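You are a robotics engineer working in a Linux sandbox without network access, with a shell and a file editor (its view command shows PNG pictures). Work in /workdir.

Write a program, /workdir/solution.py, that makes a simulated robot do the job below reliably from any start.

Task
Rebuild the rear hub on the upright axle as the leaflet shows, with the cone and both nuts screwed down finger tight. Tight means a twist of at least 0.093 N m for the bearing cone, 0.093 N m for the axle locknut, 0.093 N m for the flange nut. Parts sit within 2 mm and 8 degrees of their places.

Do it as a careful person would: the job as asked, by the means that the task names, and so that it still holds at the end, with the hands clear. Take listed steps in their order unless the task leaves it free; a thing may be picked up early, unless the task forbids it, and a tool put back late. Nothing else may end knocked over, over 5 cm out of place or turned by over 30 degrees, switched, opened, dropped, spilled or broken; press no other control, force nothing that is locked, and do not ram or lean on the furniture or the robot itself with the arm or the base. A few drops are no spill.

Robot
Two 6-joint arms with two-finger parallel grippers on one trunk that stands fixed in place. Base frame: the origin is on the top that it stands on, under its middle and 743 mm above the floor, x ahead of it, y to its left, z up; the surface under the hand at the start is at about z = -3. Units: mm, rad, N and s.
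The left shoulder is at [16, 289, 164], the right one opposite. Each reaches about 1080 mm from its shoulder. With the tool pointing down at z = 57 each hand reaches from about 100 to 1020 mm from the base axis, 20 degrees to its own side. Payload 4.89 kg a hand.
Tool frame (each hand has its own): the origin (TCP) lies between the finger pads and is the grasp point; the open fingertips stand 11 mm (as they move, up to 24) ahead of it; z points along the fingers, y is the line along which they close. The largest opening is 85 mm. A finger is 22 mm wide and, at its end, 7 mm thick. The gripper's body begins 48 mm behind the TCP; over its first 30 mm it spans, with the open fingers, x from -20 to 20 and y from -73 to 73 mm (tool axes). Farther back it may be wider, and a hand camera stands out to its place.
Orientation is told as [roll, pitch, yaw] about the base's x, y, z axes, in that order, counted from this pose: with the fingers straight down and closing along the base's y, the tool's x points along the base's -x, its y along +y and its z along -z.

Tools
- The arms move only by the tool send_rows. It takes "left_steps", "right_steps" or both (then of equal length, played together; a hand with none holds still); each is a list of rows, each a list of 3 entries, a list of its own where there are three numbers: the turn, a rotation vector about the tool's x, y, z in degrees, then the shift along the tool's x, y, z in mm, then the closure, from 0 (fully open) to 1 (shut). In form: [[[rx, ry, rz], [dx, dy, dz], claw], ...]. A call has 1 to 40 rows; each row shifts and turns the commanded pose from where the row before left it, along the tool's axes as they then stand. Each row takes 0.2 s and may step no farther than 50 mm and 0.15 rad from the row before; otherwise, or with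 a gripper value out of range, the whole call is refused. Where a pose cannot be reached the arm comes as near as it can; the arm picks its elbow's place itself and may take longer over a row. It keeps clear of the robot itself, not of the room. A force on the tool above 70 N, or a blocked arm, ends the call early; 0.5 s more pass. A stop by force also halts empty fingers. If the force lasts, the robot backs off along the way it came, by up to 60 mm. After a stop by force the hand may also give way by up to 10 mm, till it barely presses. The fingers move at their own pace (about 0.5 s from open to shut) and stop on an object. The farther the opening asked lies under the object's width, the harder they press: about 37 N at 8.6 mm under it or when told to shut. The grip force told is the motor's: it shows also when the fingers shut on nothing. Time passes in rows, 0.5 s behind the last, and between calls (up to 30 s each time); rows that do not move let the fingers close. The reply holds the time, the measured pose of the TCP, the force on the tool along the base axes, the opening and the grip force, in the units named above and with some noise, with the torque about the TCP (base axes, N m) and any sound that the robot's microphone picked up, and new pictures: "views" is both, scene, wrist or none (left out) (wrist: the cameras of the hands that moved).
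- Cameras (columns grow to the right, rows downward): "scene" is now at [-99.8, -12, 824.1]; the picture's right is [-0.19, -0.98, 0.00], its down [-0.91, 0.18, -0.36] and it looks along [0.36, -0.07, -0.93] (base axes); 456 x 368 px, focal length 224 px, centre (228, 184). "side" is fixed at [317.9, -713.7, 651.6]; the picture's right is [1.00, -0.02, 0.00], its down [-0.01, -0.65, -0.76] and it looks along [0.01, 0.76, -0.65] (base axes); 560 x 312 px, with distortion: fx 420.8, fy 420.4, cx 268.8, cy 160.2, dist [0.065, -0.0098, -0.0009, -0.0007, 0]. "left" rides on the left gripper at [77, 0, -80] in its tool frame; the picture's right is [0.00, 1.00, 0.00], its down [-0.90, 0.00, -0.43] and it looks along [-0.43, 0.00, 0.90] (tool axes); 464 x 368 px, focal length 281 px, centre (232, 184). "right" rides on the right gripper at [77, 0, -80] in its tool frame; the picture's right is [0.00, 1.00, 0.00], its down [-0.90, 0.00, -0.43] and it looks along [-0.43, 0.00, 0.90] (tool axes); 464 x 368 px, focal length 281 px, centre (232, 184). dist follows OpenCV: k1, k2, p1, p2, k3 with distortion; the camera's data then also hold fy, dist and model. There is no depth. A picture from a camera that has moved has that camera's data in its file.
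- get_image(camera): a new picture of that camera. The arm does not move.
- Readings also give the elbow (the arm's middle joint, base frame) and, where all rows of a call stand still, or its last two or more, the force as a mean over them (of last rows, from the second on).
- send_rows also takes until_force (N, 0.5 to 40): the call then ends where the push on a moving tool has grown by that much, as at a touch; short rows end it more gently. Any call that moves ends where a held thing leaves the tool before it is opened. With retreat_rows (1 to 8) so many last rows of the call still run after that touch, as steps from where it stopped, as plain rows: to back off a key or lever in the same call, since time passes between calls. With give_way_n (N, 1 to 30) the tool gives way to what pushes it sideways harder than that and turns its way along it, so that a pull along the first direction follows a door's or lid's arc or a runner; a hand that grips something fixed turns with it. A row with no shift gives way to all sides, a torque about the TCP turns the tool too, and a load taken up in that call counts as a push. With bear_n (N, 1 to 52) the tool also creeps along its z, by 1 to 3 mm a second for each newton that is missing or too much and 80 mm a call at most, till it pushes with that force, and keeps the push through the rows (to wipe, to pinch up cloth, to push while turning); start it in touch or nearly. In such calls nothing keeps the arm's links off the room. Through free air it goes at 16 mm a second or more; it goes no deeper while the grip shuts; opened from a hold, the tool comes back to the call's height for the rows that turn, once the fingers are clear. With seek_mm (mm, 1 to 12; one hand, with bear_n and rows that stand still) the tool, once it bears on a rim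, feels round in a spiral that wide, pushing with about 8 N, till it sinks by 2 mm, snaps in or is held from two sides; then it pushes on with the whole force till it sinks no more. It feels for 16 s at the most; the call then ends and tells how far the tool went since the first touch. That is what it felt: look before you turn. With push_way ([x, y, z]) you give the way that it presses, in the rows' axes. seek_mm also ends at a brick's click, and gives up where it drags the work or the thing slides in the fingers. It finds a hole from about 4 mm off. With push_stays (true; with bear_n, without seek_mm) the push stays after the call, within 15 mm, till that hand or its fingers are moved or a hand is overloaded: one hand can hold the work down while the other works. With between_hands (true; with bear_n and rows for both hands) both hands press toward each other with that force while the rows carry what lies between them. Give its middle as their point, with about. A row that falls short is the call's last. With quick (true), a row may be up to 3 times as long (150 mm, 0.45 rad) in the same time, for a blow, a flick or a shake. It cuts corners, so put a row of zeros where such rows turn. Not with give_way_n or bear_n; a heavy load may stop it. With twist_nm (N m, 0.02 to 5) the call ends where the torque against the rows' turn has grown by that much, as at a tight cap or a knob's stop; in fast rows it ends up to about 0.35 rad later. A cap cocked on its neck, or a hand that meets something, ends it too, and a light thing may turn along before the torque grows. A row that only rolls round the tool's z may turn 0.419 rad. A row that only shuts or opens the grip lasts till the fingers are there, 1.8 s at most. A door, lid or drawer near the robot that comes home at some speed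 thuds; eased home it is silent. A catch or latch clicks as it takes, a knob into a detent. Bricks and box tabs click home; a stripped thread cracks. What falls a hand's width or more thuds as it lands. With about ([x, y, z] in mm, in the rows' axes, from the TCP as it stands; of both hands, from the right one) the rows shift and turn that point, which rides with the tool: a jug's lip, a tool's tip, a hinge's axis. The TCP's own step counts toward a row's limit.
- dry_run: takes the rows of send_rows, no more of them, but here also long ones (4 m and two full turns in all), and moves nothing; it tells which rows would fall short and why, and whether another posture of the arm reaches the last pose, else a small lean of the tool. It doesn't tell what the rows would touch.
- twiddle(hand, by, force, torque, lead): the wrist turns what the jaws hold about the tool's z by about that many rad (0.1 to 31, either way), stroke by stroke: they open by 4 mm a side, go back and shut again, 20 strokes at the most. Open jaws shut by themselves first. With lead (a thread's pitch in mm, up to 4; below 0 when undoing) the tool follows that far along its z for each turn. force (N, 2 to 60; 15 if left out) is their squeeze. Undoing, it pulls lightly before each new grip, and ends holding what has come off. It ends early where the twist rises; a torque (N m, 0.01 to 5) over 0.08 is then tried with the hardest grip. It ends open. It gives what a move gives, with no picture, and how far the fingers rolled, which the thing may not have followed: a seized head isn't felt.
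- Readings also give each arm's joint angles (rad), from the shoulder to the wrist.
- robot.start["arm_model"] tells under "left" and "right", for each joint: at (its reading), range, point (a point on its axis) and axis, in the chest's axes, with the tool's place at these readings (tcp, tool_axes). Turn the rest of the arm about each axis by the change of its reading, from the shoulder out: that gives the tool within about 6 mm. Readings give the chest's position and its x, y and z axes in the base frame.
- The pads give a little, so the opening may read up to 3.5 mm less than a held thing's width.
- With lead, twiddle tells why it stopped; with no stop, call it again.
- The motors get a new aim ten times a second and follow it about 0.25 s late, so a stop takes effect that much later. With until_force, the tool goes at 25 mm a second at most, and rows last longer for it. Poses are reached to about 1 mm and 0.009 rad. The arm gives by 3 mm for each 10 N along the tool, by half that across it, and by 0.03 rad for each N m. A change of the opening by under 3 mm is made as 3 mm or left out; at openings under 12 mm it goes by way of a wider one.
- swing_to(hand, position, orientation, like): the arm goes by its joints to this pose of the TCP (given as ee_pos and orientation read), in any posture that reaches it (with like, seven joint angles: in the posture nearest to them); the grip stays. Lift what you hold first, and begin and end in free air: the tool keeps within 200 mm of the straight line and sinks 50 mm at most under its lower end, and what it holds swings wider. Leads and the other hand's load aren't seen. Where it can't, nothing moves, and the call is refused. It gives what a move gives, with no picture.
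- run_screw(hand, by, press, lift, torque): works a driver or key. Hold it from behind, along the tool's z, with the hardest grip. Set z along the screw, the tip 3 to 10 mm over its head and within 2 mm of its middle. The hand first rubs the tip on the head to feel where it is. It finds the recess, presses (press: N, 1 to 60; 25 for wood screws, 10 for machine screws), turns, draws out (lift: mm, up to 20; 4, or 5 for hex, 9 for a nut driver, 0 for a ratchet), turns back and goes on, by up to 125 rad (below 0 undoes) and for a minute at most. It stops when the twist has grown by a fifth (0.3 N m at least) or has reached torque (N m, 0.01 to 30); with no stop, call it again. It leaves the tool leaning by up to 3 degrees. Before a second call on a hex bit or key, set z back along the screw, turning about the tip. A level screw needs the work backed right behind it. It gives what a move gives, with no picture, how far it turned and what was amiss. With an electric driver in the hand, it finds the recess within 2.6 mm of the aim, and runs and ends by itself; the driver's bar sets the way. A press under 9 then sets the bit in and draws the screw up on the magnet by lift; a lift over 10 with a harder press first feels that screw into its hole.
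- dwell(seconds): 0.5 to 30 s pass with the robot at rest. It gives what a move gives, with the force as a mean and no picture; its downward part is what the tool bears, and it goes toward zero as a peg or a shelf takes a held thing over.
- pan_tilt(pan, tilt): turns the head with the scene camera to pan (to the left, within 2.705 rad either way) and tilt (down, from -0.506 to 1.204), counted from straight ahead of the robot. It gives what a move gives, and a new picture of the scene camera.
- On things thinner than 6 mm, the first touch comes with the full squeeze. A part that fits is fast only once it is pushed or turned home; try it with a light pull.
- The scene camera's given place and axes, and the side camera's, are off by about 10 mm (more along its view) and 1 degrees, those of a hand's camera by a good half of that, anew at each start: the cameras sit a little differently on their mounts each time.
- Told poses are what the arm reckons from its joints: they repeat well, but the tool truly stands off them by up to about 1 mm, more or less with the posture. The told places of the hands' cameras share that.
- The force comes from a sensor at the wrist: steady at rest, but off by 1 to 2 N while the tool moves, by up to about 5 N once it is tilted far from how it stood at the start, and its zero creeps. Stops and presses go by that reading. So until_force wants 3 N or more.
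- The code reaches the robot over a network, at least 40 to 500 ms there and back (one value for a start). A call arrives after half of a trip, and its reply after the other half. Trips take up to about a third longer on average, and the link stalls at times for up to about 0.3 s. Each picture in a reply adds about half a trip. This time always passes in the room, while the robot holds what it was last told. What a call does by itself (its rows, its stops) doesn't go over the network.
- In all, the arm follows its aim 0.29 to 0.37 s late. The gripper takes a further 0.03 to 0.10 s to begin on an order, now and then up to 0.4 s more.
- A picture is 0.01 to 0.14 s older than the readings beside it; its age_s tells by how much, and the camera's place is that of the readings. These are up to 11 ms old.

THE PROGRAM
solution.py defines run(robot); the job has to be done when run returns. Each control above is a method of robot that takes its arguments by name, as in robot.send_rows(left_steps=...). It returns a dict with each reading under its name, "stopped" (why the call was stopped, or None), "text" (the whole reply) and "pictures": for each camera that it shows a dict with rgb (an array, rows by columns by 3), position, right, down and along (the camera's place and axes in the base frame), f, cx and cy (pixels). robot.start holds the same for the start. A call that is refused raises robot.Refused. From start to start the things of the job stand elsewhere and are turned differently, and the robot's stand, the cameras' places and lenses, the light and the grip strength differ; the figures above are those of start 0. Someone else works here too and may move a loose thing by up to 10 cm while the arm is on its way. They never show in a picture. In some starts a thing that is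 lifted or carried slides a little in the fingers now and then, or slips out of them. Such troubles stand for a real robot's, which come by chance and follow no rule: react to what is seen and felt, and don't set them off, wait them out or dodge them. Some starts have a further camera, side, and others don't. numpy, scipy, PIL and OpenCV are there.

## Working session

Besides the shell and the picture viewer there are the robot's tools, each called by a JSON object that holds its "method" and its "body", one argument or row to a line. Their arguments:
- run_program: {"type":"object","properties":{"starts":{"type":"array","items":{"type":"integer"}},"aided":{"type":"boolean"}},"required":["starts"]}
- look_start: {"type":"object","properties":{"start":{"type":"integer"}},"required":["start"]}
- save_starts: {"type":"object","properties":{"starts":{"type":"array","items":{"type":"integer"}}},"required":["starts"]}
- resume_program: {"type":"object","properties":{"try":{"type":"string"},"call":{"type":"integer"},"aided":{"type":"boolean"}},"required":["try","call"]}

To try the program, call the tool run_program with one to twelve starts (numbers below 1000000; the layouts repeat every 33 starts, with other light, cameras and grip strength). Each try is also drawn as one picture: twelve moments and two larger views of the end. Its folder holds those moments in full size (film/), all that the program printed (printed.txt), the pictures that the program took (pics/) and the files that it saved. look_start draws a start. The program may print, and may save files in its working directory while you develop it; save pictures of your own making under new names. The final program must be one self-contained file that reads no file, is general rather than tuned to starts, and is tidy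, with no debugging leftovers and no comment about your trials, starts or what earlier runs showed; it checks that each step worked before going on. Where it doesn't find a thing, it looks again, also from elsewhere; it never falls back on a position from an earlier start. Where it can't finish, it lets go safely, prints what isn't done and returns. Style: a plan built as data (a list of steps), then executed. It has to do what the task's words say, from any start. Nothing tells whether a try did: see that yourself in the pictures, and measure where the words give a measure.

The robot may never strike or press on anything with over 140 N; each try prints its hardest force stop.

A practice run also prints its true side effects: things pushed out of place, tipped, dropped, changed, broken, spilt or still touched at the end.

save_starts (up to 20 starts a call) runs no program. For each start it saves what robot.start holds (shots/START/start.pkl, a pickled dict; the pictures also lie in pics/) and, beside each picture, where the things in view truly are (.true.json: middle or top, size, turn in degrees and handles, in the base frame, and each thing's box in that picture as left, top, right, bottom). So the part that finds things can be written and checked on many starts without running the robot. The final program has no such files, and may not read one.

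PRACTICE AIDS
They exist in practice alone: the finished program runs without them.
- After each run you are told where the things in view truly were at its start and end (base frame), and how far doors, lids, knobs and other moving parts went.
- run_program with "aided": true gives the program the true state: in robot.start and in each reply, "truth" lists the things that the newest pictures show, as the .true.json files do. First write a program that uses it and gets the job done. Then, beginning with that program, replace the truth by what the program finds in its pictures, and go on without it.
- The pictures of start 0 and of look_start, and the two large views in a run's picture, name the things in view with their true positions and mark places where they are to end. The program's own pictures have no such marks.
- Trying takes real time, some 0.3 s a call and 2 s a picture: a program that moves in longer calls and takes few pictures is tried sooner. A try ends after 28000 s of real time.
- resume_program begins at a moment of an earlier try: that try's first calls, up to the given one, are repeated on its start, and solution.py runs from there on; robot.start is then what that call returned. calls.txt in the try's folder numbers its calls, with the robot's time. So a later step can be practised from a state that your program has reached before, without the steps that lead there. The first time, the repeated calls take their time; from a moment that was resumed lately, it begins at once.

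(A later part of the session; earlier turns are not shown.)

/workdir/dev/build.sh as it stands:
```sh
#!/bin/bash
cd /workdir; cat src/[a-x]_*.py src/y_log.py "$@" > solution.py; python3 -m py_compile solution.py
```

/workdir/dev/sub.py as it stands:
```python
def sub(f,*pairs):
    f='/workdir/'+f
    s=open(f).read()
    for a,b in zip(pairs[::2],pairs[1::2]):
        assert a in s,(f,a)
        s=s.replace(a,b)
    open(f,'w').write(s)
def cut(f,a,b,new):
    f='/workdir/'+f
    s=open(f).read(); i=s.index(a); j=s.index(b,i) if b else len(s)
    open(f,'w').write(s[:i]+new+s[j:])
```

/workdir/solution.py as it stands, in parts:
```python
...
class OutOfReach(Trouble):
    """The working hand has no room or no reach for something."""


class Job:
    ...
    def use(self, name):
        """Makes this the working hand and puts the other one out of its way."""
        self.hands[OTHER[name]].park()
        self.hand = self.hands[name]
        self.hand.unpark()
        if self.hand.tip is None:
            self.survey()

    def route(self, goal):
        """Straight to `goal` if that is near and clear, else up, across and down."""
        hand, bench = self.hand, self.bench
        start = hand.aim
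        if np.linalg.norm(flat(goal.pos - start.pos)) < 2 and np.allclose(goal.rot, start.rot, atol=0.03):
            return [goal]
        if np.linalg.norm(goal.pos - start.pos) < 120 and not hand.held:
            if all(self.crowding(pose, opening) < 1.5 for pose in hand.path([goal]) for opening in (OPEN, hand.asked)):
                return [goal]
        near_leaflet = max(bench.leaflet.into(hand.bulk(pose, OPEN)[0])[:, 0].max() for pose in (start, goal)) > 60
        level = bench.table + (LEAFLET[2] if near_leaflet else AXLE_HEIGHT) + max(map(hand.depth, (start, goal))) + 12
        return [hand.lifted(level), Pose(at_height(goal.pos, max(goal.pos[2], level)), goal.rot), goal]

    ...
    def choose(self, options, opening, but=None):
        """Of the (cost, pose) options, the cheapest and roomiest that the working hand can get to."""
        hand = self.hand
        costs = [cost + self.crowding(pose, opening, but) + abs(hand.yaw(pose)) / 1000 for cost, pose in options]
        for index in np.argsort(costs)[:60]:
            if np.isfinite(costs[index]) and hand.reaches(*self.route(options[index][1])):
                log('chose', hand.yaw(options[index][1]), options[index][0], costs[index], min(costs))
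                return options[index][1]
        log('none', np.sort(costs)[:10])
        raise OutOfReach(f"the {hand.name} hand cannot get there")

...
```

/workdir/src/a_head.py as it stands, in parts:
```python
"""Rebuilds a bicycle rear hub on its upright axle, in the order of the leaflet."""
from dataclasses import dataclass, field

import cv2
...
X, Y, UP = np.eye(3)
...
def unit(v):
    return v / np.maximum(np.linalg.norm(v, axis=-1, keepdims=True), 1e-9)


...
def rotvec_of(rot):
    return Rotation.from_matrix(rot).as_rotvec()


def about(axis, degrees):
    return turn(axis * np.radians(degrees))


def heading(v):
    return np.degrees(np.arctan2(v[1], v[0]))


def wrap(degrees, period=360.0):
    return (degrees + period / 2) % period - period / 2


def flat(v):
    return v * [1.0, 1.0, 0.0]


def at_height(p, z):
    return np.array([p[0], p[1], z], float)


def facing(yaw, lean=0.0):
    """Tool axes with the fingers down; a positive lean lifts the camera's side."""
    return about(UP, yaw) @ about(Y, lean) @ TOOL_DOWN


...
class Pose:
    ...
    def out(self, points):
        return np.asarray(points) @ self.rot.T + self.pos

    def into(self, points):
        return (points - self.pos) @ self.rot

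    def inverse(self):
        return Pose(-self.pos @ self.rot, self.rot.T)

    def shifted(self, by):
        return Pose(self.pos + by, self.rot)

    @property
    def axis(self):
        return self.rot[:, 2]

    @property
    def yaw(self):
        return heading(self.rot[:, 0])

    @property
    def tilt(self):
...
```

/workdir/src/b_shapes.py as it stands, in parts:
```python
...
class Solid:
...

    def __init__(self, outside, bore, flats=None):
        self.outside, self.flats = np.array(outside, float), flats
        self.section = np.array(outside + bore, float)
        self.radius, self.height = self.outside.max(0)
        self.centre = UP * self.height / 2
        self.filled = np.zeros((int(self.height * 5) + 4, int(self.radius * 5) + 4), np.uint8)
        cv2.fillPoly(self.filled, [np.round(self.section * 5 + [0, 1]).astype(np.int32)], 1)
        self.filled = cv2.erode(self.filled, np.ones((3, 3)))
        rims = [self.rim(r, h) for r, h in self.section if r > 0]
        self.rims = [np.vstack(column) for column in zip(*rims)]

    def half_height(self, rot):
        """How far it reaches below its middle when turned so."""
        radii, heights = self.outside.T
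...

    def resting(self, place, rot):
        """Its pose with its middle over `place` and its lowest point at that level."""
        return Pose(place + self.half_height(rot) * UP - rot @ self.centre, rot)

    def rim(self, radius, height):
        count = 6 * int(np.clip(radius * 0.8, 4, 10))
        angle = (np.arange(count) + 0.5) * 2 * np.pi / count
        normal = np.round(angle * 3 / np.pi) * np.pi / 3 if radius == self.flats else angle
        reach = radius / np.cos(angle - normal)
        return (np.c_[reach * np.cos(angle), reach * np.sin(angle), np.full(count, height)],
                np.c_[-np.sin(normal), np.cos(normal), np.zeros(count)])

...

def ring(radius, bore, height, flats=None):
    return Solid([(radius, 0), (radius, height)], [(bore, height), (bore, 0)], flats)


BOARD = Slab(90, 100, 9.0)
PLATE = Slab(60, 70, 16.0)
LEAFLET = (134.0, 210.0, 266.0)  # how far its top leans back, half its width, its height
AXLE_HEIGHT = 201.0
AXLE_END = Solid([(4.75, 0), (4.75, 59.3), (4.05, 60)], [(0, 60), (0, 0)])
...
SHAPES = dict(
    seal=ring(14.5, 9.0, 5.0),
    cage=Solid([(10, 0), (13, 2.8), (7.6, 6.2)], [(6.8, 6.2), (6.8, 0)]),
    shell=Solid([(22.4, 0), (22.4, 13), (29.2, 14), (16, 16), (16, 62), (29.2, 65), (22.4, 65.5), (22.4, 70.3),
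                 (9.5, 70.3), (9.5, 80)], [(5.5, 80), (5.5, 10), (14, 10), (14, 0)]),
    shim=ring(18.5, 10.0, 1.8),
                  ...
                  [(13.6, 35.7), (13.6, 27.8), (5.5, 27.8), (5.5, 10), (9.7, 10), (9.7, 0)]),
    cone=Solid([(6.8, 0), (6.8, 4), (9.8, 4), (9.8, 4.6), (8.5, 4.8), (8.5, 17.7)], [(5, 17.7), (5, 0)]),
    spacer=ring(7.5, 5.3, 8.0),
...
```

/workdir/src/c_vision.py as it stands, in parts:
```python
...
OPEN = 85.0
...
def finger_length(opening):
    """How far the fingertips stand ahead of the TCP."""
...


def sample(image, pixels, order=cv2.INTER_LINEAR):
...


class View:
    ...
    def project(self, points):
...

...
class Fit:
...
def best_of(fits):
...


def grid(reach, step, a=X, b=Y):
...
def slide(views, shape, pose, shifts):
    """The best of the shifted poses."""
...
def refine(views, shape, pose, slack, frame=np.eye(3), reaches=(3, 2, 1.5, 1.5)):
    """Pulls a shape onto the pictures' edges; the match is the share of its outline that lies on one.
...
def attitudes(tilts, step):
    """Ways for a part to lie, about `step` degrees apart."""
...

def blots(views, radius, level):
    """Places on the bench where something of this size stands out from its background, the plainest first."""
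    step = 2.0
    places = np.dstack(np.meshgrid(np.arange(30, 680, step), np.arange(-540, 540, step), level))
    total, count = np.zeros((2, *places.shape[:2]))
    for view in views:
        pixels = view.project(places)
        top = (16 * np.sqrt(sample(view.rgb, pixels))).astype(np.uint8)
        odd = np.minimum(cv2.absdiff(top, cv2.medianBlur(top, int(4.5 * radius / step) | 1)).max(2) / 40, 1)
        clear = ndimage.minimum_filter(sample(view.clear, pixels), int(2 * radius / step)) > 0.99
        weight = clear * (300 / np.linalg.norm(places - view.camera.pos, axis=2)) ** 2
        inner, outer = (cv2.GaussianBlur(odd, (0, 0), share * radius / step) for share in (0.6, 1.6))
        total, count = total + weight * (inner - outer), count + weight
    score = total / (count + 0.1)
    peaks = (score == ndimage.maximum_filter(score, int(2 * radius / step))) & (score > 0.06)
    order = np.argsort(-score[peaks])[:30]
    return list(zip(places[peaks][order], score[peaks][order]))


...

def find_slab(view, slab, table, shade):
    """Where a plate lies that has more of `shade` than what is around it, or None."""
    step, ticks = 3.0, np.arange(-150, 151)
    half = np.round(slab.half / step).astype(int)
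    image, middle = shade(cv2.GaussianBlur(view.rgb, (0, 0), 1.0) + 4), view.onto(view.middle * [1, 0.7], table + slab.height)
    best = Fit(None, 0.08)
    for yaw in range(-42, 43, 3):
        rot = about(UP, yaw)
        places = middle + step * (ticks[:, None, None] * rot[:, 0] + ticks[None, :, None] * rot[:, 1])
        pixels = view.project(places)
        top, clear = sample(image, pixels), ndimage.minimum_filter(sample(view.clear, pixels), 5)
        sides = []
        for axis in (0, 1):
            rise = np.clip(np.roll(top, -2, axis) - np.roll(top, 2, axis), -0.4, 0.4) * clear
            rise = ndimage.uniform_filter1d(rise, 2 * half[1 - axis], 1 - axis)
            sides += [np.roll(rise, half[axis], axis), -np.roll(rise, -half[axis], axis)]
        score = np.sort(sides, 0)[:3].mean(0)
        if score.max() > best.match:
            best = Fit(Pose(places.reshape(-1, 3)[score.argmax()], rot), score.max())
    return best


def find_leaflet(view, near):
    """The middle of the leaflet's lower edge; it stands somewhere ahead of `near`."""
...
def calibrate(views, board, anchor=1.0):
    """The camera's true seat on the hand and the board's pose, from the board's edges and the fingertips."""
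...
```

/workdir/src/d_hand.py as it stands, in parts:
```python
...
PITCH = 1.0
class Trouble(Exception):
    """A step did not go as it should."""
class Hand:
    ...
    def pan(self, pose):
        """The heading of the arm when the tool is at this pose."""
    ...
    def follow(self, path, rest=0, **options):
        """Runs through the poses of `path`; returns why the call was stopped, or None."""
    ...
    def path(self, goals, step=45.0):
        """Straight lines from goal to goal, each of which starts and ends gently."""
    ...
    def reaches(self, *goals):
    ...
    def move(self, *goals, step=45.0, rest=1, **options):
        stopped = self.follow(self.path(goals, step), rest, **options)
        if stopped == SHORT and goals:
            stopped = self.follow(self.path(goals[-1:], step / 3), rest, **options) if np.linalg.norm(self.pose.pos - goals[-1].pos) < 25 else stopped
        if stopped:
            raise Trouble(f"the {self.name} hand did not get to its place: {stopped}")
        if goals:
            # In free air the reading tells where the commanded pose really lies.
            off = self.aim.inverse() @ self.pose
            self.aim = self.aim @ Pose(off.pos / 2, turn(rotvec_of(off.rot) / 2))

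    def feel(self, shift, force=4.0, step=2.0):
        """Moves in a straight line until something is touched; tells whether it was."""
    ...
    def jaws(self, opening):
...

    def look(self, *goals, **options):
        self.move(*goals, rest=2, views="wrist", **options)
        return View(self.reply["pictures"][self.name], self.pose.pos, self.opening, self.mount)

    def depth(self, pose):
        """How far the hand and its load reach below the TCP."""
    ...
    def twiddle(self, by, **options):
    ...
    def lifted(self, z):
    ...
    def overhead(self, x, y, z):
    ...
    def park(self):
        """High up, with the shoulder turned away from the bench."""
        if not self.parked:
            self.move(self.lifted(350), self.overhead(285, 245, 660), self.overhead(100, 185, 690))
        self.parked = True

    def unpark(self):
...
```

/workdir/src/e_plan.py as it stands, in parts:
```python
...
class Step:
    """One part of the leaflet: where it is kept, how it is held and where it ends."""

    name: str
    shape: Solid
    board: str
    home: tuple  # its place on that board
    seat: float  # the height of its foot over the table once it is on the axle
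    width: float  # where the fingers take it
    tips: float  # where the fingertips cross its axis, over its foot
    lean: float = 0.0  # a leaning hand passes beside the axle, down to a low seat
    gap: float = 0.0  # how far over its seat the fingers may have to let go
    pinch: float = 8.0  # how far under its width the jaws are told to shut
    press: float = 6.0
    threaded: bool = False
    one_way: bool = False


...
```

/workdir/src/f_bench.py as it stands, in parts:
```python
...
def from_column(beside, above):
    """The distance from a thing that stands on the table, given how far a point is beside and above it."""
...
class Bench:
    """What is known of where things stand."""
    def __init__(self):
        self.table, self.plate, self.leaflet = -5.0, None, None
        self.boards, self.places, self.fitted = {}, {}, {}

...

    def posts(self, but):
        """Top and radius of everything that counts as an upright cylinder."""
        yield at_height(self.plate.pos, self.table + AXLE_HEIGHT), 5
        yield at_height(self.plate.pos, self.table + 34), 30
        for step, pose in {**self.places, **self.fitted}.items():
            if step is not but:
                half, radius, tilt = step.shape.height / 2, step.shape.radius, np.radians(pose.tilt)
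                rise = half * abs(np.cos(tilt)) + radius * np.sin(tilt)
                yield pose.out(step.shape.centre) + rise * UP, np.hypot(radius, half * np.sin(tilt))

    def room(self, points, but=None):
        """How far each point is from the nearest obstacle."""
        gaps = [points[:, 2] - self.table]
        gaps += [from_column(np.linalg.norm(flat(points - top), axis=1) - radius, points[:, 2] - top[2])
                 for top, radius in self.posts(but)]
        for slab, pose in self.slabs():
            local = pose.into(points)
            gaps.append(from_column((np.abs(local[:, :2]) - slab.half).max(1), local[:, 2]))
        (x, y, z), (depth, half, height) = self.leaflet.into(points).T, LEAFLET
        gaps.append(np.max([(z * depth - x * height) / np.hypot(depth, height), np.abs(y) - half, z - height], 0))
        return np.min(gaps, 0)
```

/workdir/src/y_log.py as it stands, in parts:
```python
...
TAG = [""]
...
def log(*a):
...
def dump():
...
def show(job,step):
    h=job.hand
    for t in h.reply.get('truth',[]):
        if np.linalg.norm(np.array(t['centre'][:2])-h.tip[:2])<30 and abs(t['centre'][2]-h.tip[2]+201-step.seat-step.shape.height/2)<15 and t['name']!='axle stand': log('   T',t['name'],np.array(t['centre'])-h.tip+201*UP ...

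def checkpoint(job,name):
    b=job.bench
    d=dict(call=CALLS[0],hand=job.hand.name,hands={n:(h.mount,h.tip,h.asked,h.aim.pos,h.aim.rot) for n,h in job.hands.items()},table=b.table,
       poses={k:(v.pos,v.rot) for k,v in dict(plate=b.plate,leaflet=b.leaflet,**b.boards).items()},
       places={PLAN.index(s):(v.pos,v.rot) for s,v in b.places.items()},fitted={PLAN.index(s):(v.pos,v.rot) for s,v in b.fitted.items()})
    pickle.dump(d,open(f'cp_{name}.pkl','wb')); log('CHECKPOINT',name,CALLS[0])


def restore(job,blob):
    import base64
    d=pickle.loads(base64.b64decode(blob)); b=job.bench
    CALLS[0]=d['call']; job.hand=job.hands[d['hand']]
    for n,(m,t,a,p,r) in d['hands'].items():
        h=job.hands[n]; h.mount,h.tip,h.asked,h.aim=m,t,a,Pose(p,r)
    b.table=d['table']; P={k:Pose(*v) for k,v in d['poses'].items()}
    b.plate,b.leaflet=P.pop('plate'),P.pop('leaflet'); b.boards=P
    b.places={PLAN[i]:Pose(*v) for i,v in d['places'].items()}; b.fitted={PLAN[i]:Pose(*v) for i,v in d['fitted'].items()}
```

View /workdir/pics/a.png

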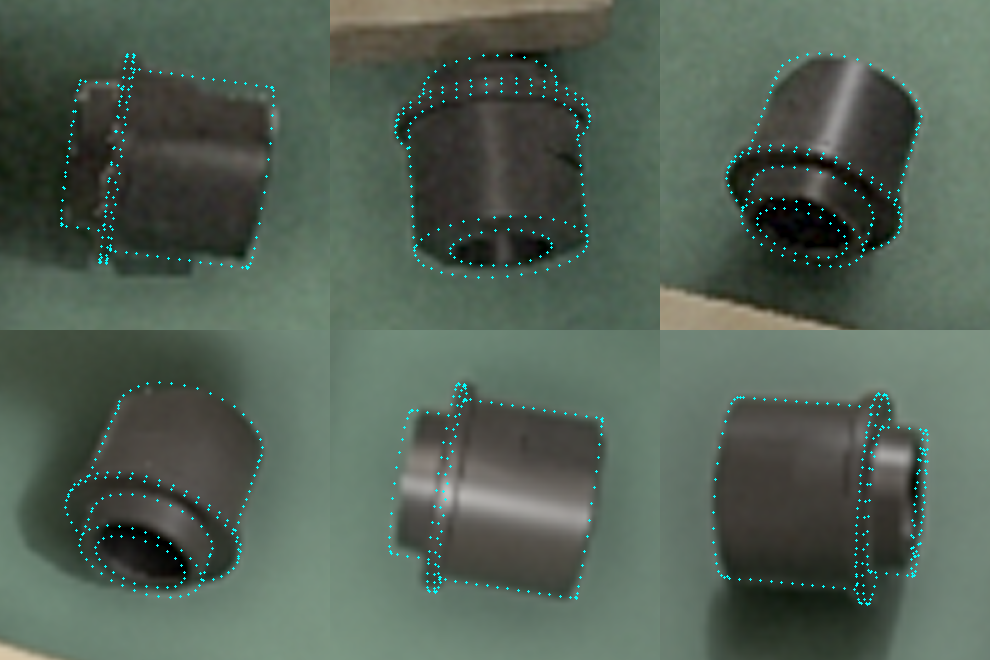

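```bash
cd /workdir && python3 - <<'E'
import sys; sys.path.insert(0,'dev')
from sub import *
cut('src/c_vision.py','def blots(','def find_slab(','''def blots(views, radius, level, dark, known):
    """Places where something of this size stands out from the bench, with how plainly; `known` discs are left out."""
    step = 2.0
    places = np.dstack(np.meshgrid(np.arange(20, 720, step), np.arange(-560, 560, step), level))
    total, count = np.zeros((2, *places.shape[:2]))
    unknown = np.ones(total.shape, bool)
    for middle, reach in known:
        unknown &= np.linalg.norm(flat(places - middle), axis=2) > reach + 2
    for view in views:
        pixels = view.project(places)
        top = (16 * np.sqrt(sample(view.rgb, pixels))).astype(np.uint8)
        darker = cv2.medianBlur(top, int(4.5 * radius / step) | 1) - top.astype(np.float32)
        odd = np.clip((darker if dark else np.abs(darker)).max(2) / 40, 0, 1) * unknown
        clear = ndimage.minimum_filter(sample(view.clear, pixels), int(2 * radius / step)) > 0.99
        weight = clear * (300 / np.linalg.norm(places - view.camera.pos, axis=2)) ** 2
        inner, outer = (cv2.GaussianBlur(odd, (0, 0), share * radius / step) for share in (0.6, 1.6))
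        total, count = total + weight * (inner - outer), count + weight
    score = total / (count + 0.1)
    peaks = (score == ndimage.maximum_filter(score, int(2 * radius / step))) & (score > 0.04)
    order = np.argsort(-score[peaks])[:30]
    return list(zip(places[peaks][order], score[peaks][order]))


def sightings(views, shape, table, known):
    """Rough poses of what looks like this shape from afar, the likeliest first and those on `known` discs last."""
    size = max(shape.radius, (shape.radius + shape.height / 2) / 2)
    shifts = np.vstack([grid(2 + size / 3, 1 + size / 40) + z * UP for z in (0, 4.5, 9, 17)])
    fits = []
    for place, plainness in blots(views, size, table + 5 + shape.height / 2, shape.dark, known) + [
            (middle, -0.2) for middle, _ in known]:
        seeing = [view for view in views if sample(view.clear, view.project(place + grid(size, size))[None]).min() > 0]
        seeing = sorted(seeing, key=lambda view: np.linalg.norm(view.camera.pos - place))[:3]
        if seeing:
            fit = best_of(slide(seeing, shape, shape.resting(at_height(place, table), rot), shifts)
                          for rot in attitudes((0, 18, 90, 180), 30))
            fits.append(Fit(fit.pose, fit.match + plainness / 2 - 0.1 / len(seeing)))
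    return sorted(fits, key=lambda fit: -fit.match)


def recognise(views, shape, near, table):
    """The pose of a part that lies near a place in whatever way, from close pictures."""
    shifts = np.vstack([grid(4 + shape.radius / 4, 1.2) + z * UP for z in np.arange(0, 22, 1.5)])
    rough = [slide(views, shape, shape.resting(at_height(near, table), rot), shifts)
             for rot in attitudes(range(0, 181, 18), 20)]
    tried = [rough[0], rough[-1], *sorted(rough[1:-1], key=lambda fit: -fit.match)[:10]]
    spins = range(0, 60, 15) if shape.flats else [0]
    return best_of(refine(views, shape, fit.pose.spun(spin), [2, 2, 2, 8, 8, 8], reaches=(4, 3, 2, 1.5))
                   for fit in tried for spin in spins)


def in_fingers(view, shape, held):
    """Two fits of a held part: where it should be, and wherever between the pads it fits best."""
    pose, frame = view.tool @ held, view.tool.rot
    pivot = view.tool.out(20 * UP)
    ray = unit(pivot - view.camera.pos)
    shifts = np.arange(-14, 14.1, 0.3)[:, None] * unit(np.cross(ray, frame[:, 1]))
    rough = [slide([view], shape, Pose(pivot + depth * ray, about(frame[:, 1], tip)) @ pose.shifted(-pivot), shifts)
             for tip in range(-48, 49, 6) for depth in range(-9, 13, 3)]
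    moved = best_of(refine([view], shape, fit.pose, [2, 0.5, 2, 0, 4, 0], frame, (2, 1.5, 1.5))
                    for fit in sorted(rough, key=lambda fit: -fit.match)[:6])
    return refine([view], shape, pose, [0.3, 0.5, 0.1, 0, 0.3, 0], frame, (1.5, 1.5)), moved


''')
sub('src/a_head.py','''    @property
    def axis(self)''','''    def spun(self, degrees):
        return Pose(self.pos, self.rot @ about(UP, degrees))

    @property
    def axis(self)''')
sub('src/b_shapes.py','flats=None):\n        self.outside, self.flats = np.array(outside, float), flats','flats=None, dark=False):\n        self.outside, self.flats, self.dark = np.array(outside, float), flats, dark',
 'def ring(radius, bore, height, flats=None):','def ring(radius, bore, height, **looks):','(bore, 0)], flats)','(bore, 0)], **looks)',
 'seal=ring(14.5, 9.0, 5.0)','seal=ring(14.5, 9.0, 5.0, dark=True)','[(5, 17.7), (5, 0)])','[(5, 17.7), (5, 0)], dark=True)')
sub('src/d_hand.py','self.move(self.lifted(350), self.overhead(285','self.move(self.lifted(300), self.overhead(285')
cut('src/e_plan.py','    threaded: bool',None,'''    feeler: float = 0.0  # the opening at which the fingertips can feel its top on the axle; else it is looked at
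    slack: float = 1.6  # how high it may stand when the step is done; later parts press some of them home
    threaded: bool = False
    one_way: bool = False
    loose: bool = False


PLAN = [
    Step("lower dust seal", SHAPES["seal"], "left", (-50, -68, 8), seat=42, width=29, tips=-3.2,
         lean=-36, press=20, slack=7),
    Step("lower ball cage", SHAPES["cage"], "left", (-50, -2, 8), seat=51.5, width=25.5, tips=-1.7,
         lean=-36, gap=3, slack=7),
    Step("hub shell", SHAPES["shell"], "left", (45, 60, 0), seat=47.5, width=18.4, tips=72.7,
         lean=-30, press=25, slack=3, one_way=True, loose=True),
    Step("wide shim", SHAPES["shim"], "left", (-50, 70, 8), seat=117.5, width=37, tips=-3.3,
         lean=-30, gap=7, slack=4),
    Step("freehub body", SHAPES["freehub"], "left", (45, -40, 8), seat=119.3, width=35, tips=18,
         press=15, feeler=24, one_way=True, loose=True),
    Step("upper ball cage", SHAPES["cage"], "right", (60, 68, 8), seat=146, width=25.5, tips=0.5,
         gap=9, slack=4),
    Step("bearing cone", SHAPES["cone"], "right", (60, 0, 8), seat=148.7, width=17, tips=10,
         gap=7, feeler=12.5, threaded=True, one_way=True, loose=True),
    Step("upper dust seal", SHAPES["seal"], "right", (60, -68, 8), seat=155.3, width=29, tips=0.5,
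         press=20, feeler=22),
    Step("axle spacer", SHAPES["spacer"], "right", (0, 68, 8), seat=166.5, width=15.5, tips=1,
         feeler=12.5),
    Step("first thin washer", SHAPES["washer"], "right", (0, 0, 8), seat=174.5, width=17, tips=-4,
         gap=4, pinch=4, feeler=12.5),
    Step("second thin washer", SHAPES["washer"], "right", (0, -68, 8), seat=176.3, width=17, tips=-4,
         gap=4, pinch=4, feeler=12.5),
    Step("axle locknut", SHAPES["locknut"], "right", (-60, 68, 8), seat=178.1, width=17, tips=1.5,
         gap=8, feeler=12.5, threaded=True),
    Step("serrated washer", SHAPES["serrated"], "right", (-60, 0, 8), seat=184.1, width=23, tips=-4,
         pinch=4, feeler=12.5),
    Step("flange nut", SHAPES["flange"], "right", (-60, -68, 8), seat=186.5, width=15, tips=4,
         gap=8, feeler=12.5, threaded=True, one_way=True),
]


''')
cut('src/f_bench.py','    def posts(self','    def room(self','''    def home(self, step):
        return self.boards[step.board] @ Pose(np.array(step.home, float))

    def discs(self, but):
        """Middle and radius of the axle's foot and of the other parts that lie about."""
        return [(self.plate.pos, 24)] + [(pose.out(step.shape.centre), step.shape.radius)
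                                         for step, pose in self.places.items() if step is not but]

    def posts(self, but):
        """Top and radius of everything that counts as an upright cylinder."""
        yield at_height(self.plate.pos, self.table + AXLE_HEIGHT), 5
        yield at_height(self.plate.pos, self.table + 34), 30
        yield from self.pegs
        for step, pose in {**self.places, **self.fitted}.items():
            if step is not but:
                shape = step.shape
                yield (pose.out(shape.centre) + shape.half_height(-pose.rot) * UP,
                       np.hypot(shape.radius, shape.height / 2 * np.sin(np.radians(pose.tilt))))

''')
sub('src/f_bench.py','self.boards, self.places, self.fitted = {}, {}, {}','self.boards, self.places, self.fitted, self.pegs = {}, {}, {}, []',
'''        gaps = [points[:, 2] - self.table]
        gaps += [from_column(np.linalg.norm(flat(points - top), axis=1) - radius, points[:, 2] - top[2])
                 for top, radius in self.posts(but)]
''','''        tops, radii = (np.array(column)[:, None] for column in zip(*self.posts(but)))
        gaps = [points[:, 2] - self.table,
                *from_column(np.linalg.norm(flat(points - tops), axis=2) - radii, (points - tops)[..., 2])]
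''','''        return np.min(gaps, 0)
''','''        return np.min(gaps, 0)

    def free_spots(self, but):
        """The flat places with the most room around them."""
        spots = np.vstack([grid(150, 30) + [290, 0, self.table], [self.home(s).pos for s in PLAN if not s.home[2]]])
        return spots[np.argsort(-self.room(spots + 60 * UP, but))[:5]]

''')
E
cat > src/g_job.py <<'E'
# ---------------------------------------------------------------- the job

OTHER = {"left": "right", "right": "left"}
ATTEMPTS = 8
TIGHT, FIRM = 0.11, 0.15  # N m: the least twist that counts as tight, and the twist aimed for
LOOKOUTS = [(190, -170, 290), (190, 0, 290), (190, 170, 290), (400, 230, 330), (400, 0, 330), (400, -230, 330)]


class OutOfReach(Trouble):
    """The working hand has no room or no reach for something."""


class Job:
    def __init__(self, robot):
        self.robot, self.bench = robot, Bench()
        self.hands = {name: Hand(robot, name) for name in OTHER}
        self.hand = None

    # ------------------------------------------------------------ getting about

    def use(self, name):
        """Makes this the working hand and puts the other one out of its way."""
        self.hands[OTHER[name]].park()
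        self.hand = self.hands[name]
        self.hand.unpark()

    def hands_for(self, step, place, shunned):
        """The hands' names, first the one that works best at this place: an arm is cramped near its own base."""
        def cost(name):
            away = np.linalg.norm(flat(place - self.hands[name].base))
            return max(0, 340 - away, away - 780) + 10 * (name == step.board) + 1000 * (name == shunned)

        return sorted(OTHER, key=cost)

    def route(self, goal):
        """Straight to `goal` if that is near and clear, else up, across and down."""
        hand, bench = self.hand, self.bench
        start = hand.aim
        if np.linalg.norm(flat(goal.pos - start.pos)) < 2 and np.allclose(goal.rot, start.rot, atol=0.03):
            return [goal]
        if np.linalg.norm(goal.pos - start.pos) < 120 and not hand.held:
            if all(self.crowding(pose, opening) < 1.5 for pose in hand.path([goal]) for opening in (OPEN, hand.asked)):
                return [goal]
        near_leaflet = max(bench.leaflet.into(hand.bulk(pose, OPEN)[0][:7])[:, 0].max() for pose in (start, goal)) > 60
        level = bench.table + (LEAFLET[2] if near_leaflet else AXLE_HEIGHT) + max(map(hand.depth, (start, goal))) + 12
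        return [hand.lifted(level), Pose(at_height(goal.pos, max(goal.pos[2], level)), goal.rot), goal]

    def crowding(self, pose, opening, but=None):
        """How much the hand lacks of ample room at this pose; infinite if it would hit something."""
        hand = self.hand
        if abs(hand.yaw(pose) - hand.pan(pose)) > 160 or pose.tilt < 120:
            return np.inf
        middles, radii = hand.bulk(pose, opening)
        room = self.bench.room(np.vstack([middles, hand.fingers(pose, opening)]), but)
        bulk, fingers = room[:len(radii)] - radii, room[len(radii):]
        if self.at_axle(pose):
            fingers[:] = np.inf
        if fingers.min() < -1.2 or bulk.min() < 0:
            return np.inf
        return (np.maximum(1 - fingers / 6, 0) ** 2).sum() / 3 + (np.maximum(1 - bulk / 30, 0) ** 2).sum()

    def at_axle(self, pose):
        return np.linalg.norm(flat(pose.out(20 * UP) - self.bench.plate.pos)) < 20

    def choose(self, options, opening, but=None):
        """Of the (cost, pose) options, the cheapest and roomiest that the working hand can get to."""
        hand = self.hand
        costs = [cost + self.crowding(pose, opening, but) + abs(hand.yaw(pose)) / 1000 for cost, pose in options]
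        for index in np.argsort(costs)[:80]:
            if np.isfinite(costs[index]) and hand.reaches(*self.route(options[index][1])):
                log('chose', hand.yaw(options[index][1]), 180 - options[index][1].tilt, options[index][0], costs[index], min(costs))
                return options[index][1]
        log('none', np.sort(costs)[:10])
        raise OutOfReach(f"the {hand.name} hand cannot get there")

    # ------------------------------------------------------------ looking

    def survey(self):
        """Learns where everything stands; each hand looks at the board across from it."""
        bench = self.bench
        views = [view for name in OTHER for view in self.survey_with(name)]
        bench.pegs = [(bench.home(step).pos + 2 * UP, step.shape.radius - 3) for step in PLAN if step.home[2]]
        bench.places = {step: bench.home(step) for step in PLAN if not step.loose}
        for step in PLAN:
            if step.loose:
                for fit in sightings(views, step.shape, bench.table, bench.discs(step))[:1]:
                    log('sighted', step.name, fit.pose.out(step.shape.centre), fit.pose.tilt, fit.match)
                    if fit.match > 0.42 + 0.2 * step.shape.dark:
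                        bench.places[step] = fit.pose

    def survey_with(self, name):
        """Calibrates a hand's camera over a board and measures the axle with it."""
        self.use(name)
        hand, bench = self.hand, self.bench
        hand.asked = OPEN
        for place in ((230, -150, 330), (210, -220, 340), (290, -100, 380)):
            views = [hand.look(hand.lifted(350), hand.overhead(*place))]
            board = find_slab(views[0], BOARD, bench.table, paleness).pose
            if board is None:
                continue
            views += [hand.look(Pose(at_height(board.pos, 240), facing(yaw))) for yaw in (-60, 60, 0)]
            mount, board = calibrate(views, board, 2)
            plate = find_slab(views[0], PLATE, board.pose.pos[2] - BOARD.height, blueness).pose
            log('mount', mount, board.pose.pos, board.pose.yaw, board.match)
            if board.match > 0.6 and plate is not None:
                break
        else:
            raise Trouble(f"the {OTHER[name]} board or the axle stand was not found")
        hand.mount, bench.boards[OTHER[name]], bench.table = mount, board.pose, board.pose.pos[2] - BOARD.height
        bench.plate = refine(views, PLATE, plate, [9, 9, 0, 0, 0, 5], reaches=(6, 3, 2, 2)).pose
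        bench.leaflet = find_leaflet(views[0], at_height(bench.plate.pos, bench.table)).pose
        self.measure_axle()
        return views

    def measure_axle(self):
        hand = self.hand
        tip = at_height(self.bench.plate.pos, self.bench.table + AXLE_HEIGHT)
        for yaws in ((-50, 50, 0), (-75, -25, 25, 75)):
            views = [hand.look(Pose(tip + 38 * UP, facing(yaw))) for yaw in yaws]
            fit = slide(views, AXLE_END, Pose(tip - AXLE_END.height * UP), grid(6, 0.4))
            fit = refine(views, AXLE_END, fit.pose, [2, 2, 2, 0.3, 0.3, 0])
            hand.tip = fit.pose.out(AXLE_END.height * UP)
            log('axle', hand.tip, hand.tip - tip, fit.match, fit.pose.tilt)
            if fit.match > 0.4:
                return
        raise Trouble("the axle was not found on its stand")

    def views_of(self, top, count, earlier=()):
        """Close pictures, from different sides, of what lies under `top`."""
        hand, views = self.hand, list(earlier)
        hand.asked = OPEN
        while len(views) < count:
            sides = [hand.yaw(view.tool) for view in views]
            options = [(lift / 100 + 3 * sum(max(0, 1 - abs(wrap(yaw - side)) / 80) for side in sides),
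                        Pose(top + lift * UP, facing(yaw))) for lift in (50, 100, 170) for yaw in range(-180, 180, 20)]
            views.append(hand.look(*self.route(self.choose(options, OPEN))))
        return views

    def inspect(self, step, guess):
        """The pose of the part that is thought to lie at `guess`, or None if it is not there."""
        bench, shape = self.bench, step.shape
        middle = guess.out(shape.centre)
        top = middle + shape.half_height(guess.rot) * UP
        views = self.views_of(top, 2)
        if not step.loose and np.linalg.norm(guess.pos - bench.home(step).pos) < 5:
            fit = refine(views, shape, slide(views, shape, bench.home(step), grid(4, 0.5)).pose, [2, 2, 0.5, 0, 0, 3])
            log('peg', fit.pose.pos - guess.pos, fit.match)
            if fit.match > 0.45:
                return fit.pose
        views = self.views_of(top, 3, views)
        fit = recognise(views, shape, middle, bench.table)
        pose, middle = fit.pose, fit.pose.out(shape.centre)
        rivals = [refine(views, other.shape, slide(views, other.shape, place, grid(4, 0.5)).pose, [2, 2, 1, 0, 0, 3]).match
                  for other, place in bench.places.items()
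                  if other is not step and np.linalg.norm(flat(place.pos - middle)) < other.shape.radius + 3]
        log('recognised', middle, pose.tilt, fit.match, rivals, truth(self, step, middle))
        if fit.match < max([0.31 + 0.12 * pose.axis[2] ** 2, *rivals]) + 0.03:
            return None
        if pose.tilt > 90 and not step.one_way:
            pose = shape.flipped(pose)
        tilt = min((pose.tilt, 0, 180), key=lambda level: abs(level - pose.tilt) or 5)
        level = Pose(middle, about(UP, heading(pose.axis)) @ about(Y, tilt))
        if shape.flats:
            level = level.spun(heading(pose.rot[:, 0] @ level.rot))
        return refine(views, shape, level @ Pose(-shape.centre), [1, 1, 1, 0, 0, 0], reaches=(2, 1.5)).pose

    def scan(self):
        """Pictures of the whole bench."""
        hand, views = self.hand, []
        hand.asked = OPEN
        for place in LOOKOUTS:
            with suppress(OutOfReach):
                options = [(0, Pose(np.array(place, float), facing(yaw))) for yaw in (0, 30, -30)]
                views.append(hand.look(*self.route(self.choose(options, OPEN))))
        return views

    def guesses(self, step):
        """Where to look for a part: where it was last seen, then wherever either hand sees its like."""
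        bench, tried = self.bench, []
        if step in bench.places:
            yield bench.places[step]
            del bench.places[step]
        for name in (self.hand.name, OTHER[self.hand.name]):
            self.use(name)
            for fit in sightings(self.scan(), step.shape, bench.table, bench.discs(step))[:6]:
                log('guess', fit.pose.out(step.shape.centre), fit.pose.tilt, fit.match, truth(self, step, fit.pose.pos))
                yield fit.pose

    def find(self, step, shunned):
        """Measures the part with the hand that is to take it."""
        for guess in self.guesses(step):
            for name in self.hands_for(step, guess.pos, shunned):
                self.use(name)
                with suppress(OutOfReach):
                    pose = self.inspect(step, guess)
                    if pose is None:
                        break
                    self.bench.places[step] = pose
                    return pose
        raise Trouble("it was not found")

    # ------------------------------------------------------------ taking and laying down

    def grips(self, step, pose, leans, heights):
        """Options for holding the part, with the hand leaning so against its axis and the fingertips so high on it."""
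        options = []
        for spin, (rank, lean) in product(range(0, 360, 15), enumerate(leans)):
            rot = pose.rot @ facing(spin, lean)
            askew = abs(wrap(spin - 30, 60)) if step.shape.flats else 0
            cost = 1.5 * rank + (askew / 15) ** 3 + 3 * abs(rot[2, 1]) + 30 * max(0, rot[2, 2] + 0.7)
            if abs(rot[2, 1]) < 0.4:
                options += [(cost + 2 * higher + aside,
                             Pose(pose.out(tips * UP) - rot @ (across, 0, finger_length(step.width)), rot))
                            for higher, tips in enumerate(heights)
                            for aside, across in ([(0, 8)] if step.lean else [(0, 0), (1.5, -4), (1.5, 4)])]
        return options

    def grasp(self, step, pose, options):
        """Shuts the fingers on the part; returns the way out."""
        hand, shape = self.hand, step.shape
        grip = self.choose(options, step.width + 12, step)
        way = unit(UP - grip.rot[2, 1] * grip.rot[:, 1])
        top = pose.out(shape.centre)[2] + shape.half_height(-pose.rot)
        dip = top - hand.fingers(grip, step.width)[:, 2].min()
        hand.asked = step.width + 12
        view = hand.look(*self.route(grip.shifted((dip + 10) * way)))
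        if not self.at_axle(grip):
            fit = refine([view], shape, pose, [1, 1, 0, 0, 0, 0])
            log('still there', fit.pose.pos - pose.pos, fit.match)
            if fit.match < 0.25:
                raise Trouble("it has moved")
        # A part so thin that the fingers barely pass it is taken from the floor that it lies on.
        further = 3.0 if dip < 3 else 0.0
        if hand.feel(-(dip + 6) * way, 5, 3) or hand.feel(-(4 + further) * way, 3.5, 0.8):
            short = (hand.pose.pos - grip.pos) @ way
            log('touched', short, hand.force)
            if short > 2.5:
                raise Trouble("the fingers came down on something")
        hand.jaws(step.width + 4)
        hand.asked = step.width - (step.pinch / 2 if further else step.pinch)
        view = hand.look()
        log('grasped', hand.opening, hand.squeeze)
        if not hand.holds(step.width):
            raise Trouble("the fingers missed it")
        held = view.tool.inverse() @ pose
        lean = np.degrees(np.arctan2(held.axis[0], -held.axis[2]))
        hand.held = Pose(held.pos * [1, 0, 1], facing(30, lean).T)
        inhand(self, step, view)
        return way

    def take(self, step, pose, options):
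        way = self.grasp(step, pose, options)
        self.hand.move(self.hand.aim.shifted(15 * way), step=6)

    def take_for_axle(self, step, pose):
        leans = [step.lean] if step.lean else [0, -15, 15]
        flush = 2.2 if step.lean else 0.4
        heights = [step.tips, flush if step.tips < flush else min(step.tips + 3, step.shape.height - 3)]
        self.take(step, pose, self.grips(step, pose, leans + [-30, -42, -50, -58] * (pose.tilt > 30), heights))

    def lay_down(self, step, tilt):
        """Lays the held part on a free spot with its axis tilted so."""
        hand, shape = self.hand, step.shape
        rests = [shape.resting(spot, about(UP, yaw) @ about(Y, sign * tilt) @ about(UP, -30))
                 for spot in self.bench.free_spots(step) for yaw in range(0, 360, 20) for sign in (1, -1)]
        options = [(np.linalg.norm(rest.pos - hand.aim.pos) / 500, rest.shifted(12 * UP) @ hand.held.inverse())
                   for rest in rests]
        hand.move(*self.route(self.choose(options, step.width + 12, step)))
        hand.feel(-18 * UP, 3.5, 1)
        self.bench.places[step] = hand.pose @ hand.held
        hand.release(step.width + 12)
        hand.move(hand.aim.shifted(70 * UP))

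    def turn_over(self, step, pose):
        """Lays a part that stands on its head on its side."""
        tips = max(step.shape.height / 2 + 1, 9)
        self.take(step, pose, self.grips(step, step.shape.flipped(pose), [48, 40], [tips, tips + 3]))
        self.lay_down(step, 95)

    def let_go(self, step):
        """Frees the working hand after a mishap, without dropping anything."""
        hand = self.hand
        hand.follow([], rest=2)
        if hand.held and hand.holds(step.width):
            part = hand.pose @ hand.held
            if not (self.at_axle(hand.pose) and part.pos[2] < hand.tip[2] - 2):
                hand.move(hand.aim.shifted(20 * UP))
                return self.lay_down(step, 0 if hand.held.tilt > 115 else 95)
        hand.release(max(hand.opening, step.width + 10))
        hand.move(hand.lifted(hand.tip[2] + 45))

    # ------------------------------------------------------------ at the axle

    def seat(self, step, high=0.0):
        return self.hand.tip + (step.seat + high - AXLE_HEIGHT) * UP

    def still_held(self, step, view):
        """Whether the part sits in the fingers as it did; if not, its new place there is noted."""
        hand = self.hand
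        if not hand.holds(step.width):
            raise Trouble("it slipped out of the fingers")
        kept, moved = in_fingers(view, step.shape, hand.held)
        inhand(self, step, view)
        if moved.match < kept.match + 0.12:
            return True
        hand.held = view.tool.inverse() @ moved.pose
        hand.held.pos[1] = 0
        return False

    def thread_on(self, step):
        """Brings the held part over the axle and slips it over the tip."""
        hand = self.hand
        for _ in range(5):
            options = [(0, Pose(self.seat(step, step.gap), about(UP, yaw)) @ hand.held.inverse())
                       for yaw in range(0, 360, 15)]
            over = self.choose(options, step.width + 16, step).shifted((AXLE_HEIGHT - step.seat - step.gap + 3) * UP)
            if not self.still_held(step, hand.look(*self.route(over.shifted(17 * UP)))):
                continue
            for _ in range(4):
                hand.move(over, step=8)
                if np.linalg.norm(flat(hand.foot() - hand.tip)) < 0.45:
                    break
            if hand.feel(-7 * UP, 5, 1):
                log('blocked', hand.foot() - hand.tip)
                hand.seek()
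            log('entered', hand.foot() - hand.tip)
            if hand.foot()[2] < hand.tip[2] - 2.5 and self.still_held(step, hand.look()):
                return
            hand.move(hand.lifted(over.pos[2] + 17), step=15)
        raise Trouble("it would not go over the axle")

    def lower(self, step):
        """Slides the held part down the axle till it bears, and lets go of it."""
        hand, seat = self.hand, self.seat(step)[2]
        for force in (5, step.press, step.press):
            free = hand.foot()[2] - seat - step.gap - 8
            if not (free > 2 and hand.feel(-free * UP, 6, 4)):
                hand.feel(-max(hand.foot()[2] - seat + 2 + 0.4 * force, 1) * UP, force, 1)
            log('down', hand.foot() - self.seat(step), hand.force)
            if hand.foot()[2] - seat < step.gap + 1.5 or not hand.holds(step.width):
                break
            hand.seek()
        hand.release(step.width + 10)

    def feel_on_axle(self, step):
        """How high the part stands over its seat, felt with the fingertips; None if it is not on the axle."""
        hand = self.hand
        top = self.seat(step, step.shape.height + finger_length(step.feeler))
        over = Pose(top + (5 + step.gap) * UP, facing(hand.yaw(hand.aim) if hand.aim.tilt > 178 else 0))
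        hand.asked = max(hand.asked, step.width + 8)
        hand.move(*self.route(over), step=25)
        hand.jaws(step.feeler)
        hand.feel(-(9 + step.gap) * UP, 4, 0.8)
        high = hand.pose.pos[2] - top[2]
        log('felt', high, hand.force, hand.opening)
        hand.move(hand.aim.shifted(4 * UP), step=10)
        hand.jaws(step.width + 10)
        return high if high > -min(step.shape.height / 2, 2.5) else None

    def see_on_axle(self, step):
        """How high the part stands over its seat, seen from two sides; None if it is not on the axle."""
        hand, shape = self.hand, step.shape
        hand.move(hand.lifted(hand.tip[2] + hand.depth(hand.aim) + 12))
        hand.asked = OPEN
        views = [hand.look(*self.route(Pose(hand.tip + 42 * UP, facing(yaw)) @ Pose(15 * X))) for yaw in (-45, 45)]
        fit = slide(views, shape, Pose(self.seat(step)), np.arange(-2, 14, 0.5)[:, None] * UP)
        fit = refine(views, shape, fit.pose, [1, 1, 1, 0, 0, 0], reaches=(2, 1.5, 1.5))
        log('seen', fit.pose.pos - self.seat(step), fit.match)
        return fit.pose.pos[2] - self.seat(step)[2] if fit.match > 0.15 else None

    def screw(self, step, high):
        """Runs a threaded part down to its seat; returns how high it then stands."""
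        hand = self.hand
        for _ in range(8):
            self.straddle(step, high + 1)
            stopped = "stopped:" in hand.twiddle(float(np.clip(2 * np.pi / PITCH * (high + 1), 6, 16)), torque=TIGHT)
            high = self.feel_on_axle(step)
            if high is None:
                raise Trouble("it came off the axle")
            if stopped and high < step.slack:
                break
        return high

    def straddle(self, step, high):
        self.hand.move(Pose(self.seat(step, high + step.tips + finger_length(step.width)),
                            facing(self.hand.yaw(self.hand.aim))), step=10)

    def tighten(self, step, high):
        """Turns on slowly with the hardest grip till the twist at rest is firm; a quick stroke only seems tight."""
        hand = self.hand
        self.straddle(step, high)
        idle, twists = hand.torque[2], []
        hand.jaws(0)
        while len(twists) < 22 and sum(sorted(twists)[-2:]) < 2 * (FIRM if len(twists) < 8 else TIGHT):
            hand.follow([hand.aim.spun(0.3 * row) for row in range(1, 19)], twist_nm=2 * FIRM)
            twists.append(hand.torque[2] - idle)
        log('twists', np.array(twists), idle, hand.squeeze)
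        hand.release(step.width + 10)
        if sum(sorted(twists)[-2:]) < 2 * TIGHT:
            raise Trouble("it did not come tight")

    def bring(self, step, shunned):
        """Finds the part, takes it the right way up and puts it on the axle."""
        pose = self.find(step, shunned)
        if pose.tilt > 125:
            self.turn_over(step, pose)
            pose = self.find(step, shunned)
        self.take_for_axle(step, pose)

    def settle(self, step):
        """Makes sure that the part sits in its place; tells whether it is on the axle at all."""
        hand = self.hand
        high = self.feel_on_axle(step) if step.feeler else self.see_on_axle(step)
        if high is None:
            return False
        self.bench.places.pop(step, None)
        if step.threaded:
            high = self.screw(step, high)
        elif high > step.slack:
            pose = Pose(self.seat(step, high))
            self.grasp(step, pose, self.grips(step, pose, [step.lean], [step.tips]))
            self.lower(step)
        if high > step.slack:
            raise Trouble(f"it stands {high:.1f} mm over its seat")
        if step.threaded:
            self.tighten(step, high)
        if step.feeler:
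            hand.tip = hand.tip + 0.7 * high * UP
        self.bench.fitted[step] = Pose(self.seat(step))
        hand.look(hand.lifted(hand.tip[2] + 42)); show(self, step)
        return True

    def carry_out(self, step):
        taken, shunned, reason = False, None, "it did not stay on the axle"
        for _ in range(ATTEMPTS):
            try:
                if not taken:
                    self.bring(step, shunned)
                    taken = True
                    self.thread_on(step)
                    self.lower(step)
                if self.settle(step):
                    return
                taken = False
            except (Trouble, self.robot.Refused) as trouble:
                print(f"{step.name}: {trouble}"); log('TROUBLE', trouble)
                reason, shunned = str(trouble), self.hand.name if isinstance(trouble, OutOfReach) else None
                with suppress(Trouble):
                    self.let_go(step)
        raise Trouble(reason)


E
python3 - <<'E'
import sys; sys.path.insert(0,'dev')
from sub import *
sub('src/a_head.py','from dataclasses import dataclass, field\n','from contextlib import suppress\nfrom dataclasses import dataclass, field\nfrom itertools import product\n')
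sub('src/b_shapes.py','    def rim(self, radius','''    def flipped(self, pose):
        return pose @ Pose(self.height * UP, about(Y, 180))

    def rim(self, radius''')
sub('src/d_hand.py','    def look(self, *goals','''    def seek(self):
        """Feels round for the hole under the held part."""
        self.follow([], rest=2, bear_n=8, seek_mm=3, push_way=(-UP @ self.aim.rot).tolist())
        self.aim = self.pose

    def holds(self, width):
        return -3 < self.opening - width < 4 and self.opening > self.asked + 0.7

    def foot(self):
        return self.pose.out(self.held.pos)

    def release(self, opening):
        self.held = None
        self.jaws(min(opening, OPEN))

    def look(self, *goals''')
sub('src/g_job.py',"* (pose.tilt > 30)","* bool(pose.tilt > 30)")
sub('src/y_log.py','def checkpoint(job,name):','''NAMES={s:next(n for n in ('dust seal','ball cage','thin washer',s.name) if n in s.name) for s in PLAN}
def truth(job,step,near):
    T=[t for t in job.hand.reply.get('truth') or [] if t['name']==NAMES[step]]
    if not T: return ''
    t=min(T,key=lambda t:np.linalg.norm(t['centre']-near))
    return f"TRUE off {(t['centre']-near).round(1)} tilt {t['tilt']}"
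def inhand(job,step,view):
    h=job.hand; k,m=in_fingers(view,step.shape,h.held); c=step.shape.centre; p=view.tool@h.held
    d=lambda f:((f.pose.out(c)-p.out(c))@view.tool.rot).round(1)
    log('inhand',view.index,'kept',d(k),k.match,'moved',d(m),round(np.degrees(rotvec_of(m.pose.rot@p.rot.T)@view.tool.rot[:,1])),m.match,truth(job,step,p.out(c)),round(p.tilt))

def checkpoint(job,name):''',"(h.mount,h.tip,h.asked,h.aim.pos,h.aim.rot)","(h.mount,h.tip,h.asked,h.aim.pos,h.aim.rot)","    b.table=d['table'];","    job.hands[OTHER[d['hand']]].parked=True\n    b.table=d['table'];","    b.places={PLAN[i]","    b.pegs=[(b.home(step).pos + 2 * UP, step.shape.radius - 3) for step in PLAN if step.home[2]]\n    b.places={PLAN[i]","h.reply.get('truth',[])","h.reply.get('truth') or []","and t['name']!='axle stand'","and t['name']==NAMES[step]")
E
cat > dev/full.py <<'E'

def run(robot):
  job=Job(robot)
  try:
    if 'BLOB' in globals(): restore(job,BLOB)
    else: TAG[0]='survey'; job.survey()
    for i,step in enumerate(PLAN[:globals().get('UPTO',14)]):
        if step in job.bench.fitted: continue
        TAG[0]=step.name; log('=====',step.name); checkpoint(job,i)
        job.carry_out(step)
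    job.hand.move(job.hand.lifted(330)); print('DONE')
  except Trouble as e: print('GAVE UP',e)
  finally: dump()
E
echo "UPTO=7" > dev/upto.py; dev/build.sh dev/upto.py dev/full.py; cd dev; python3 -c "
from lib import *
for l in (-36,0,48,130):
    h=Pose(0*UP,facing(30,l).T); print(l,np.degrees(np.arctan2(h.axis[0],-h.axis[2])),h.tilt)
"
```

```text
-36 -36.0 144.0
0 0.0 180.0
48 48.00000000000001 132.0
130 130.0 50.0
```

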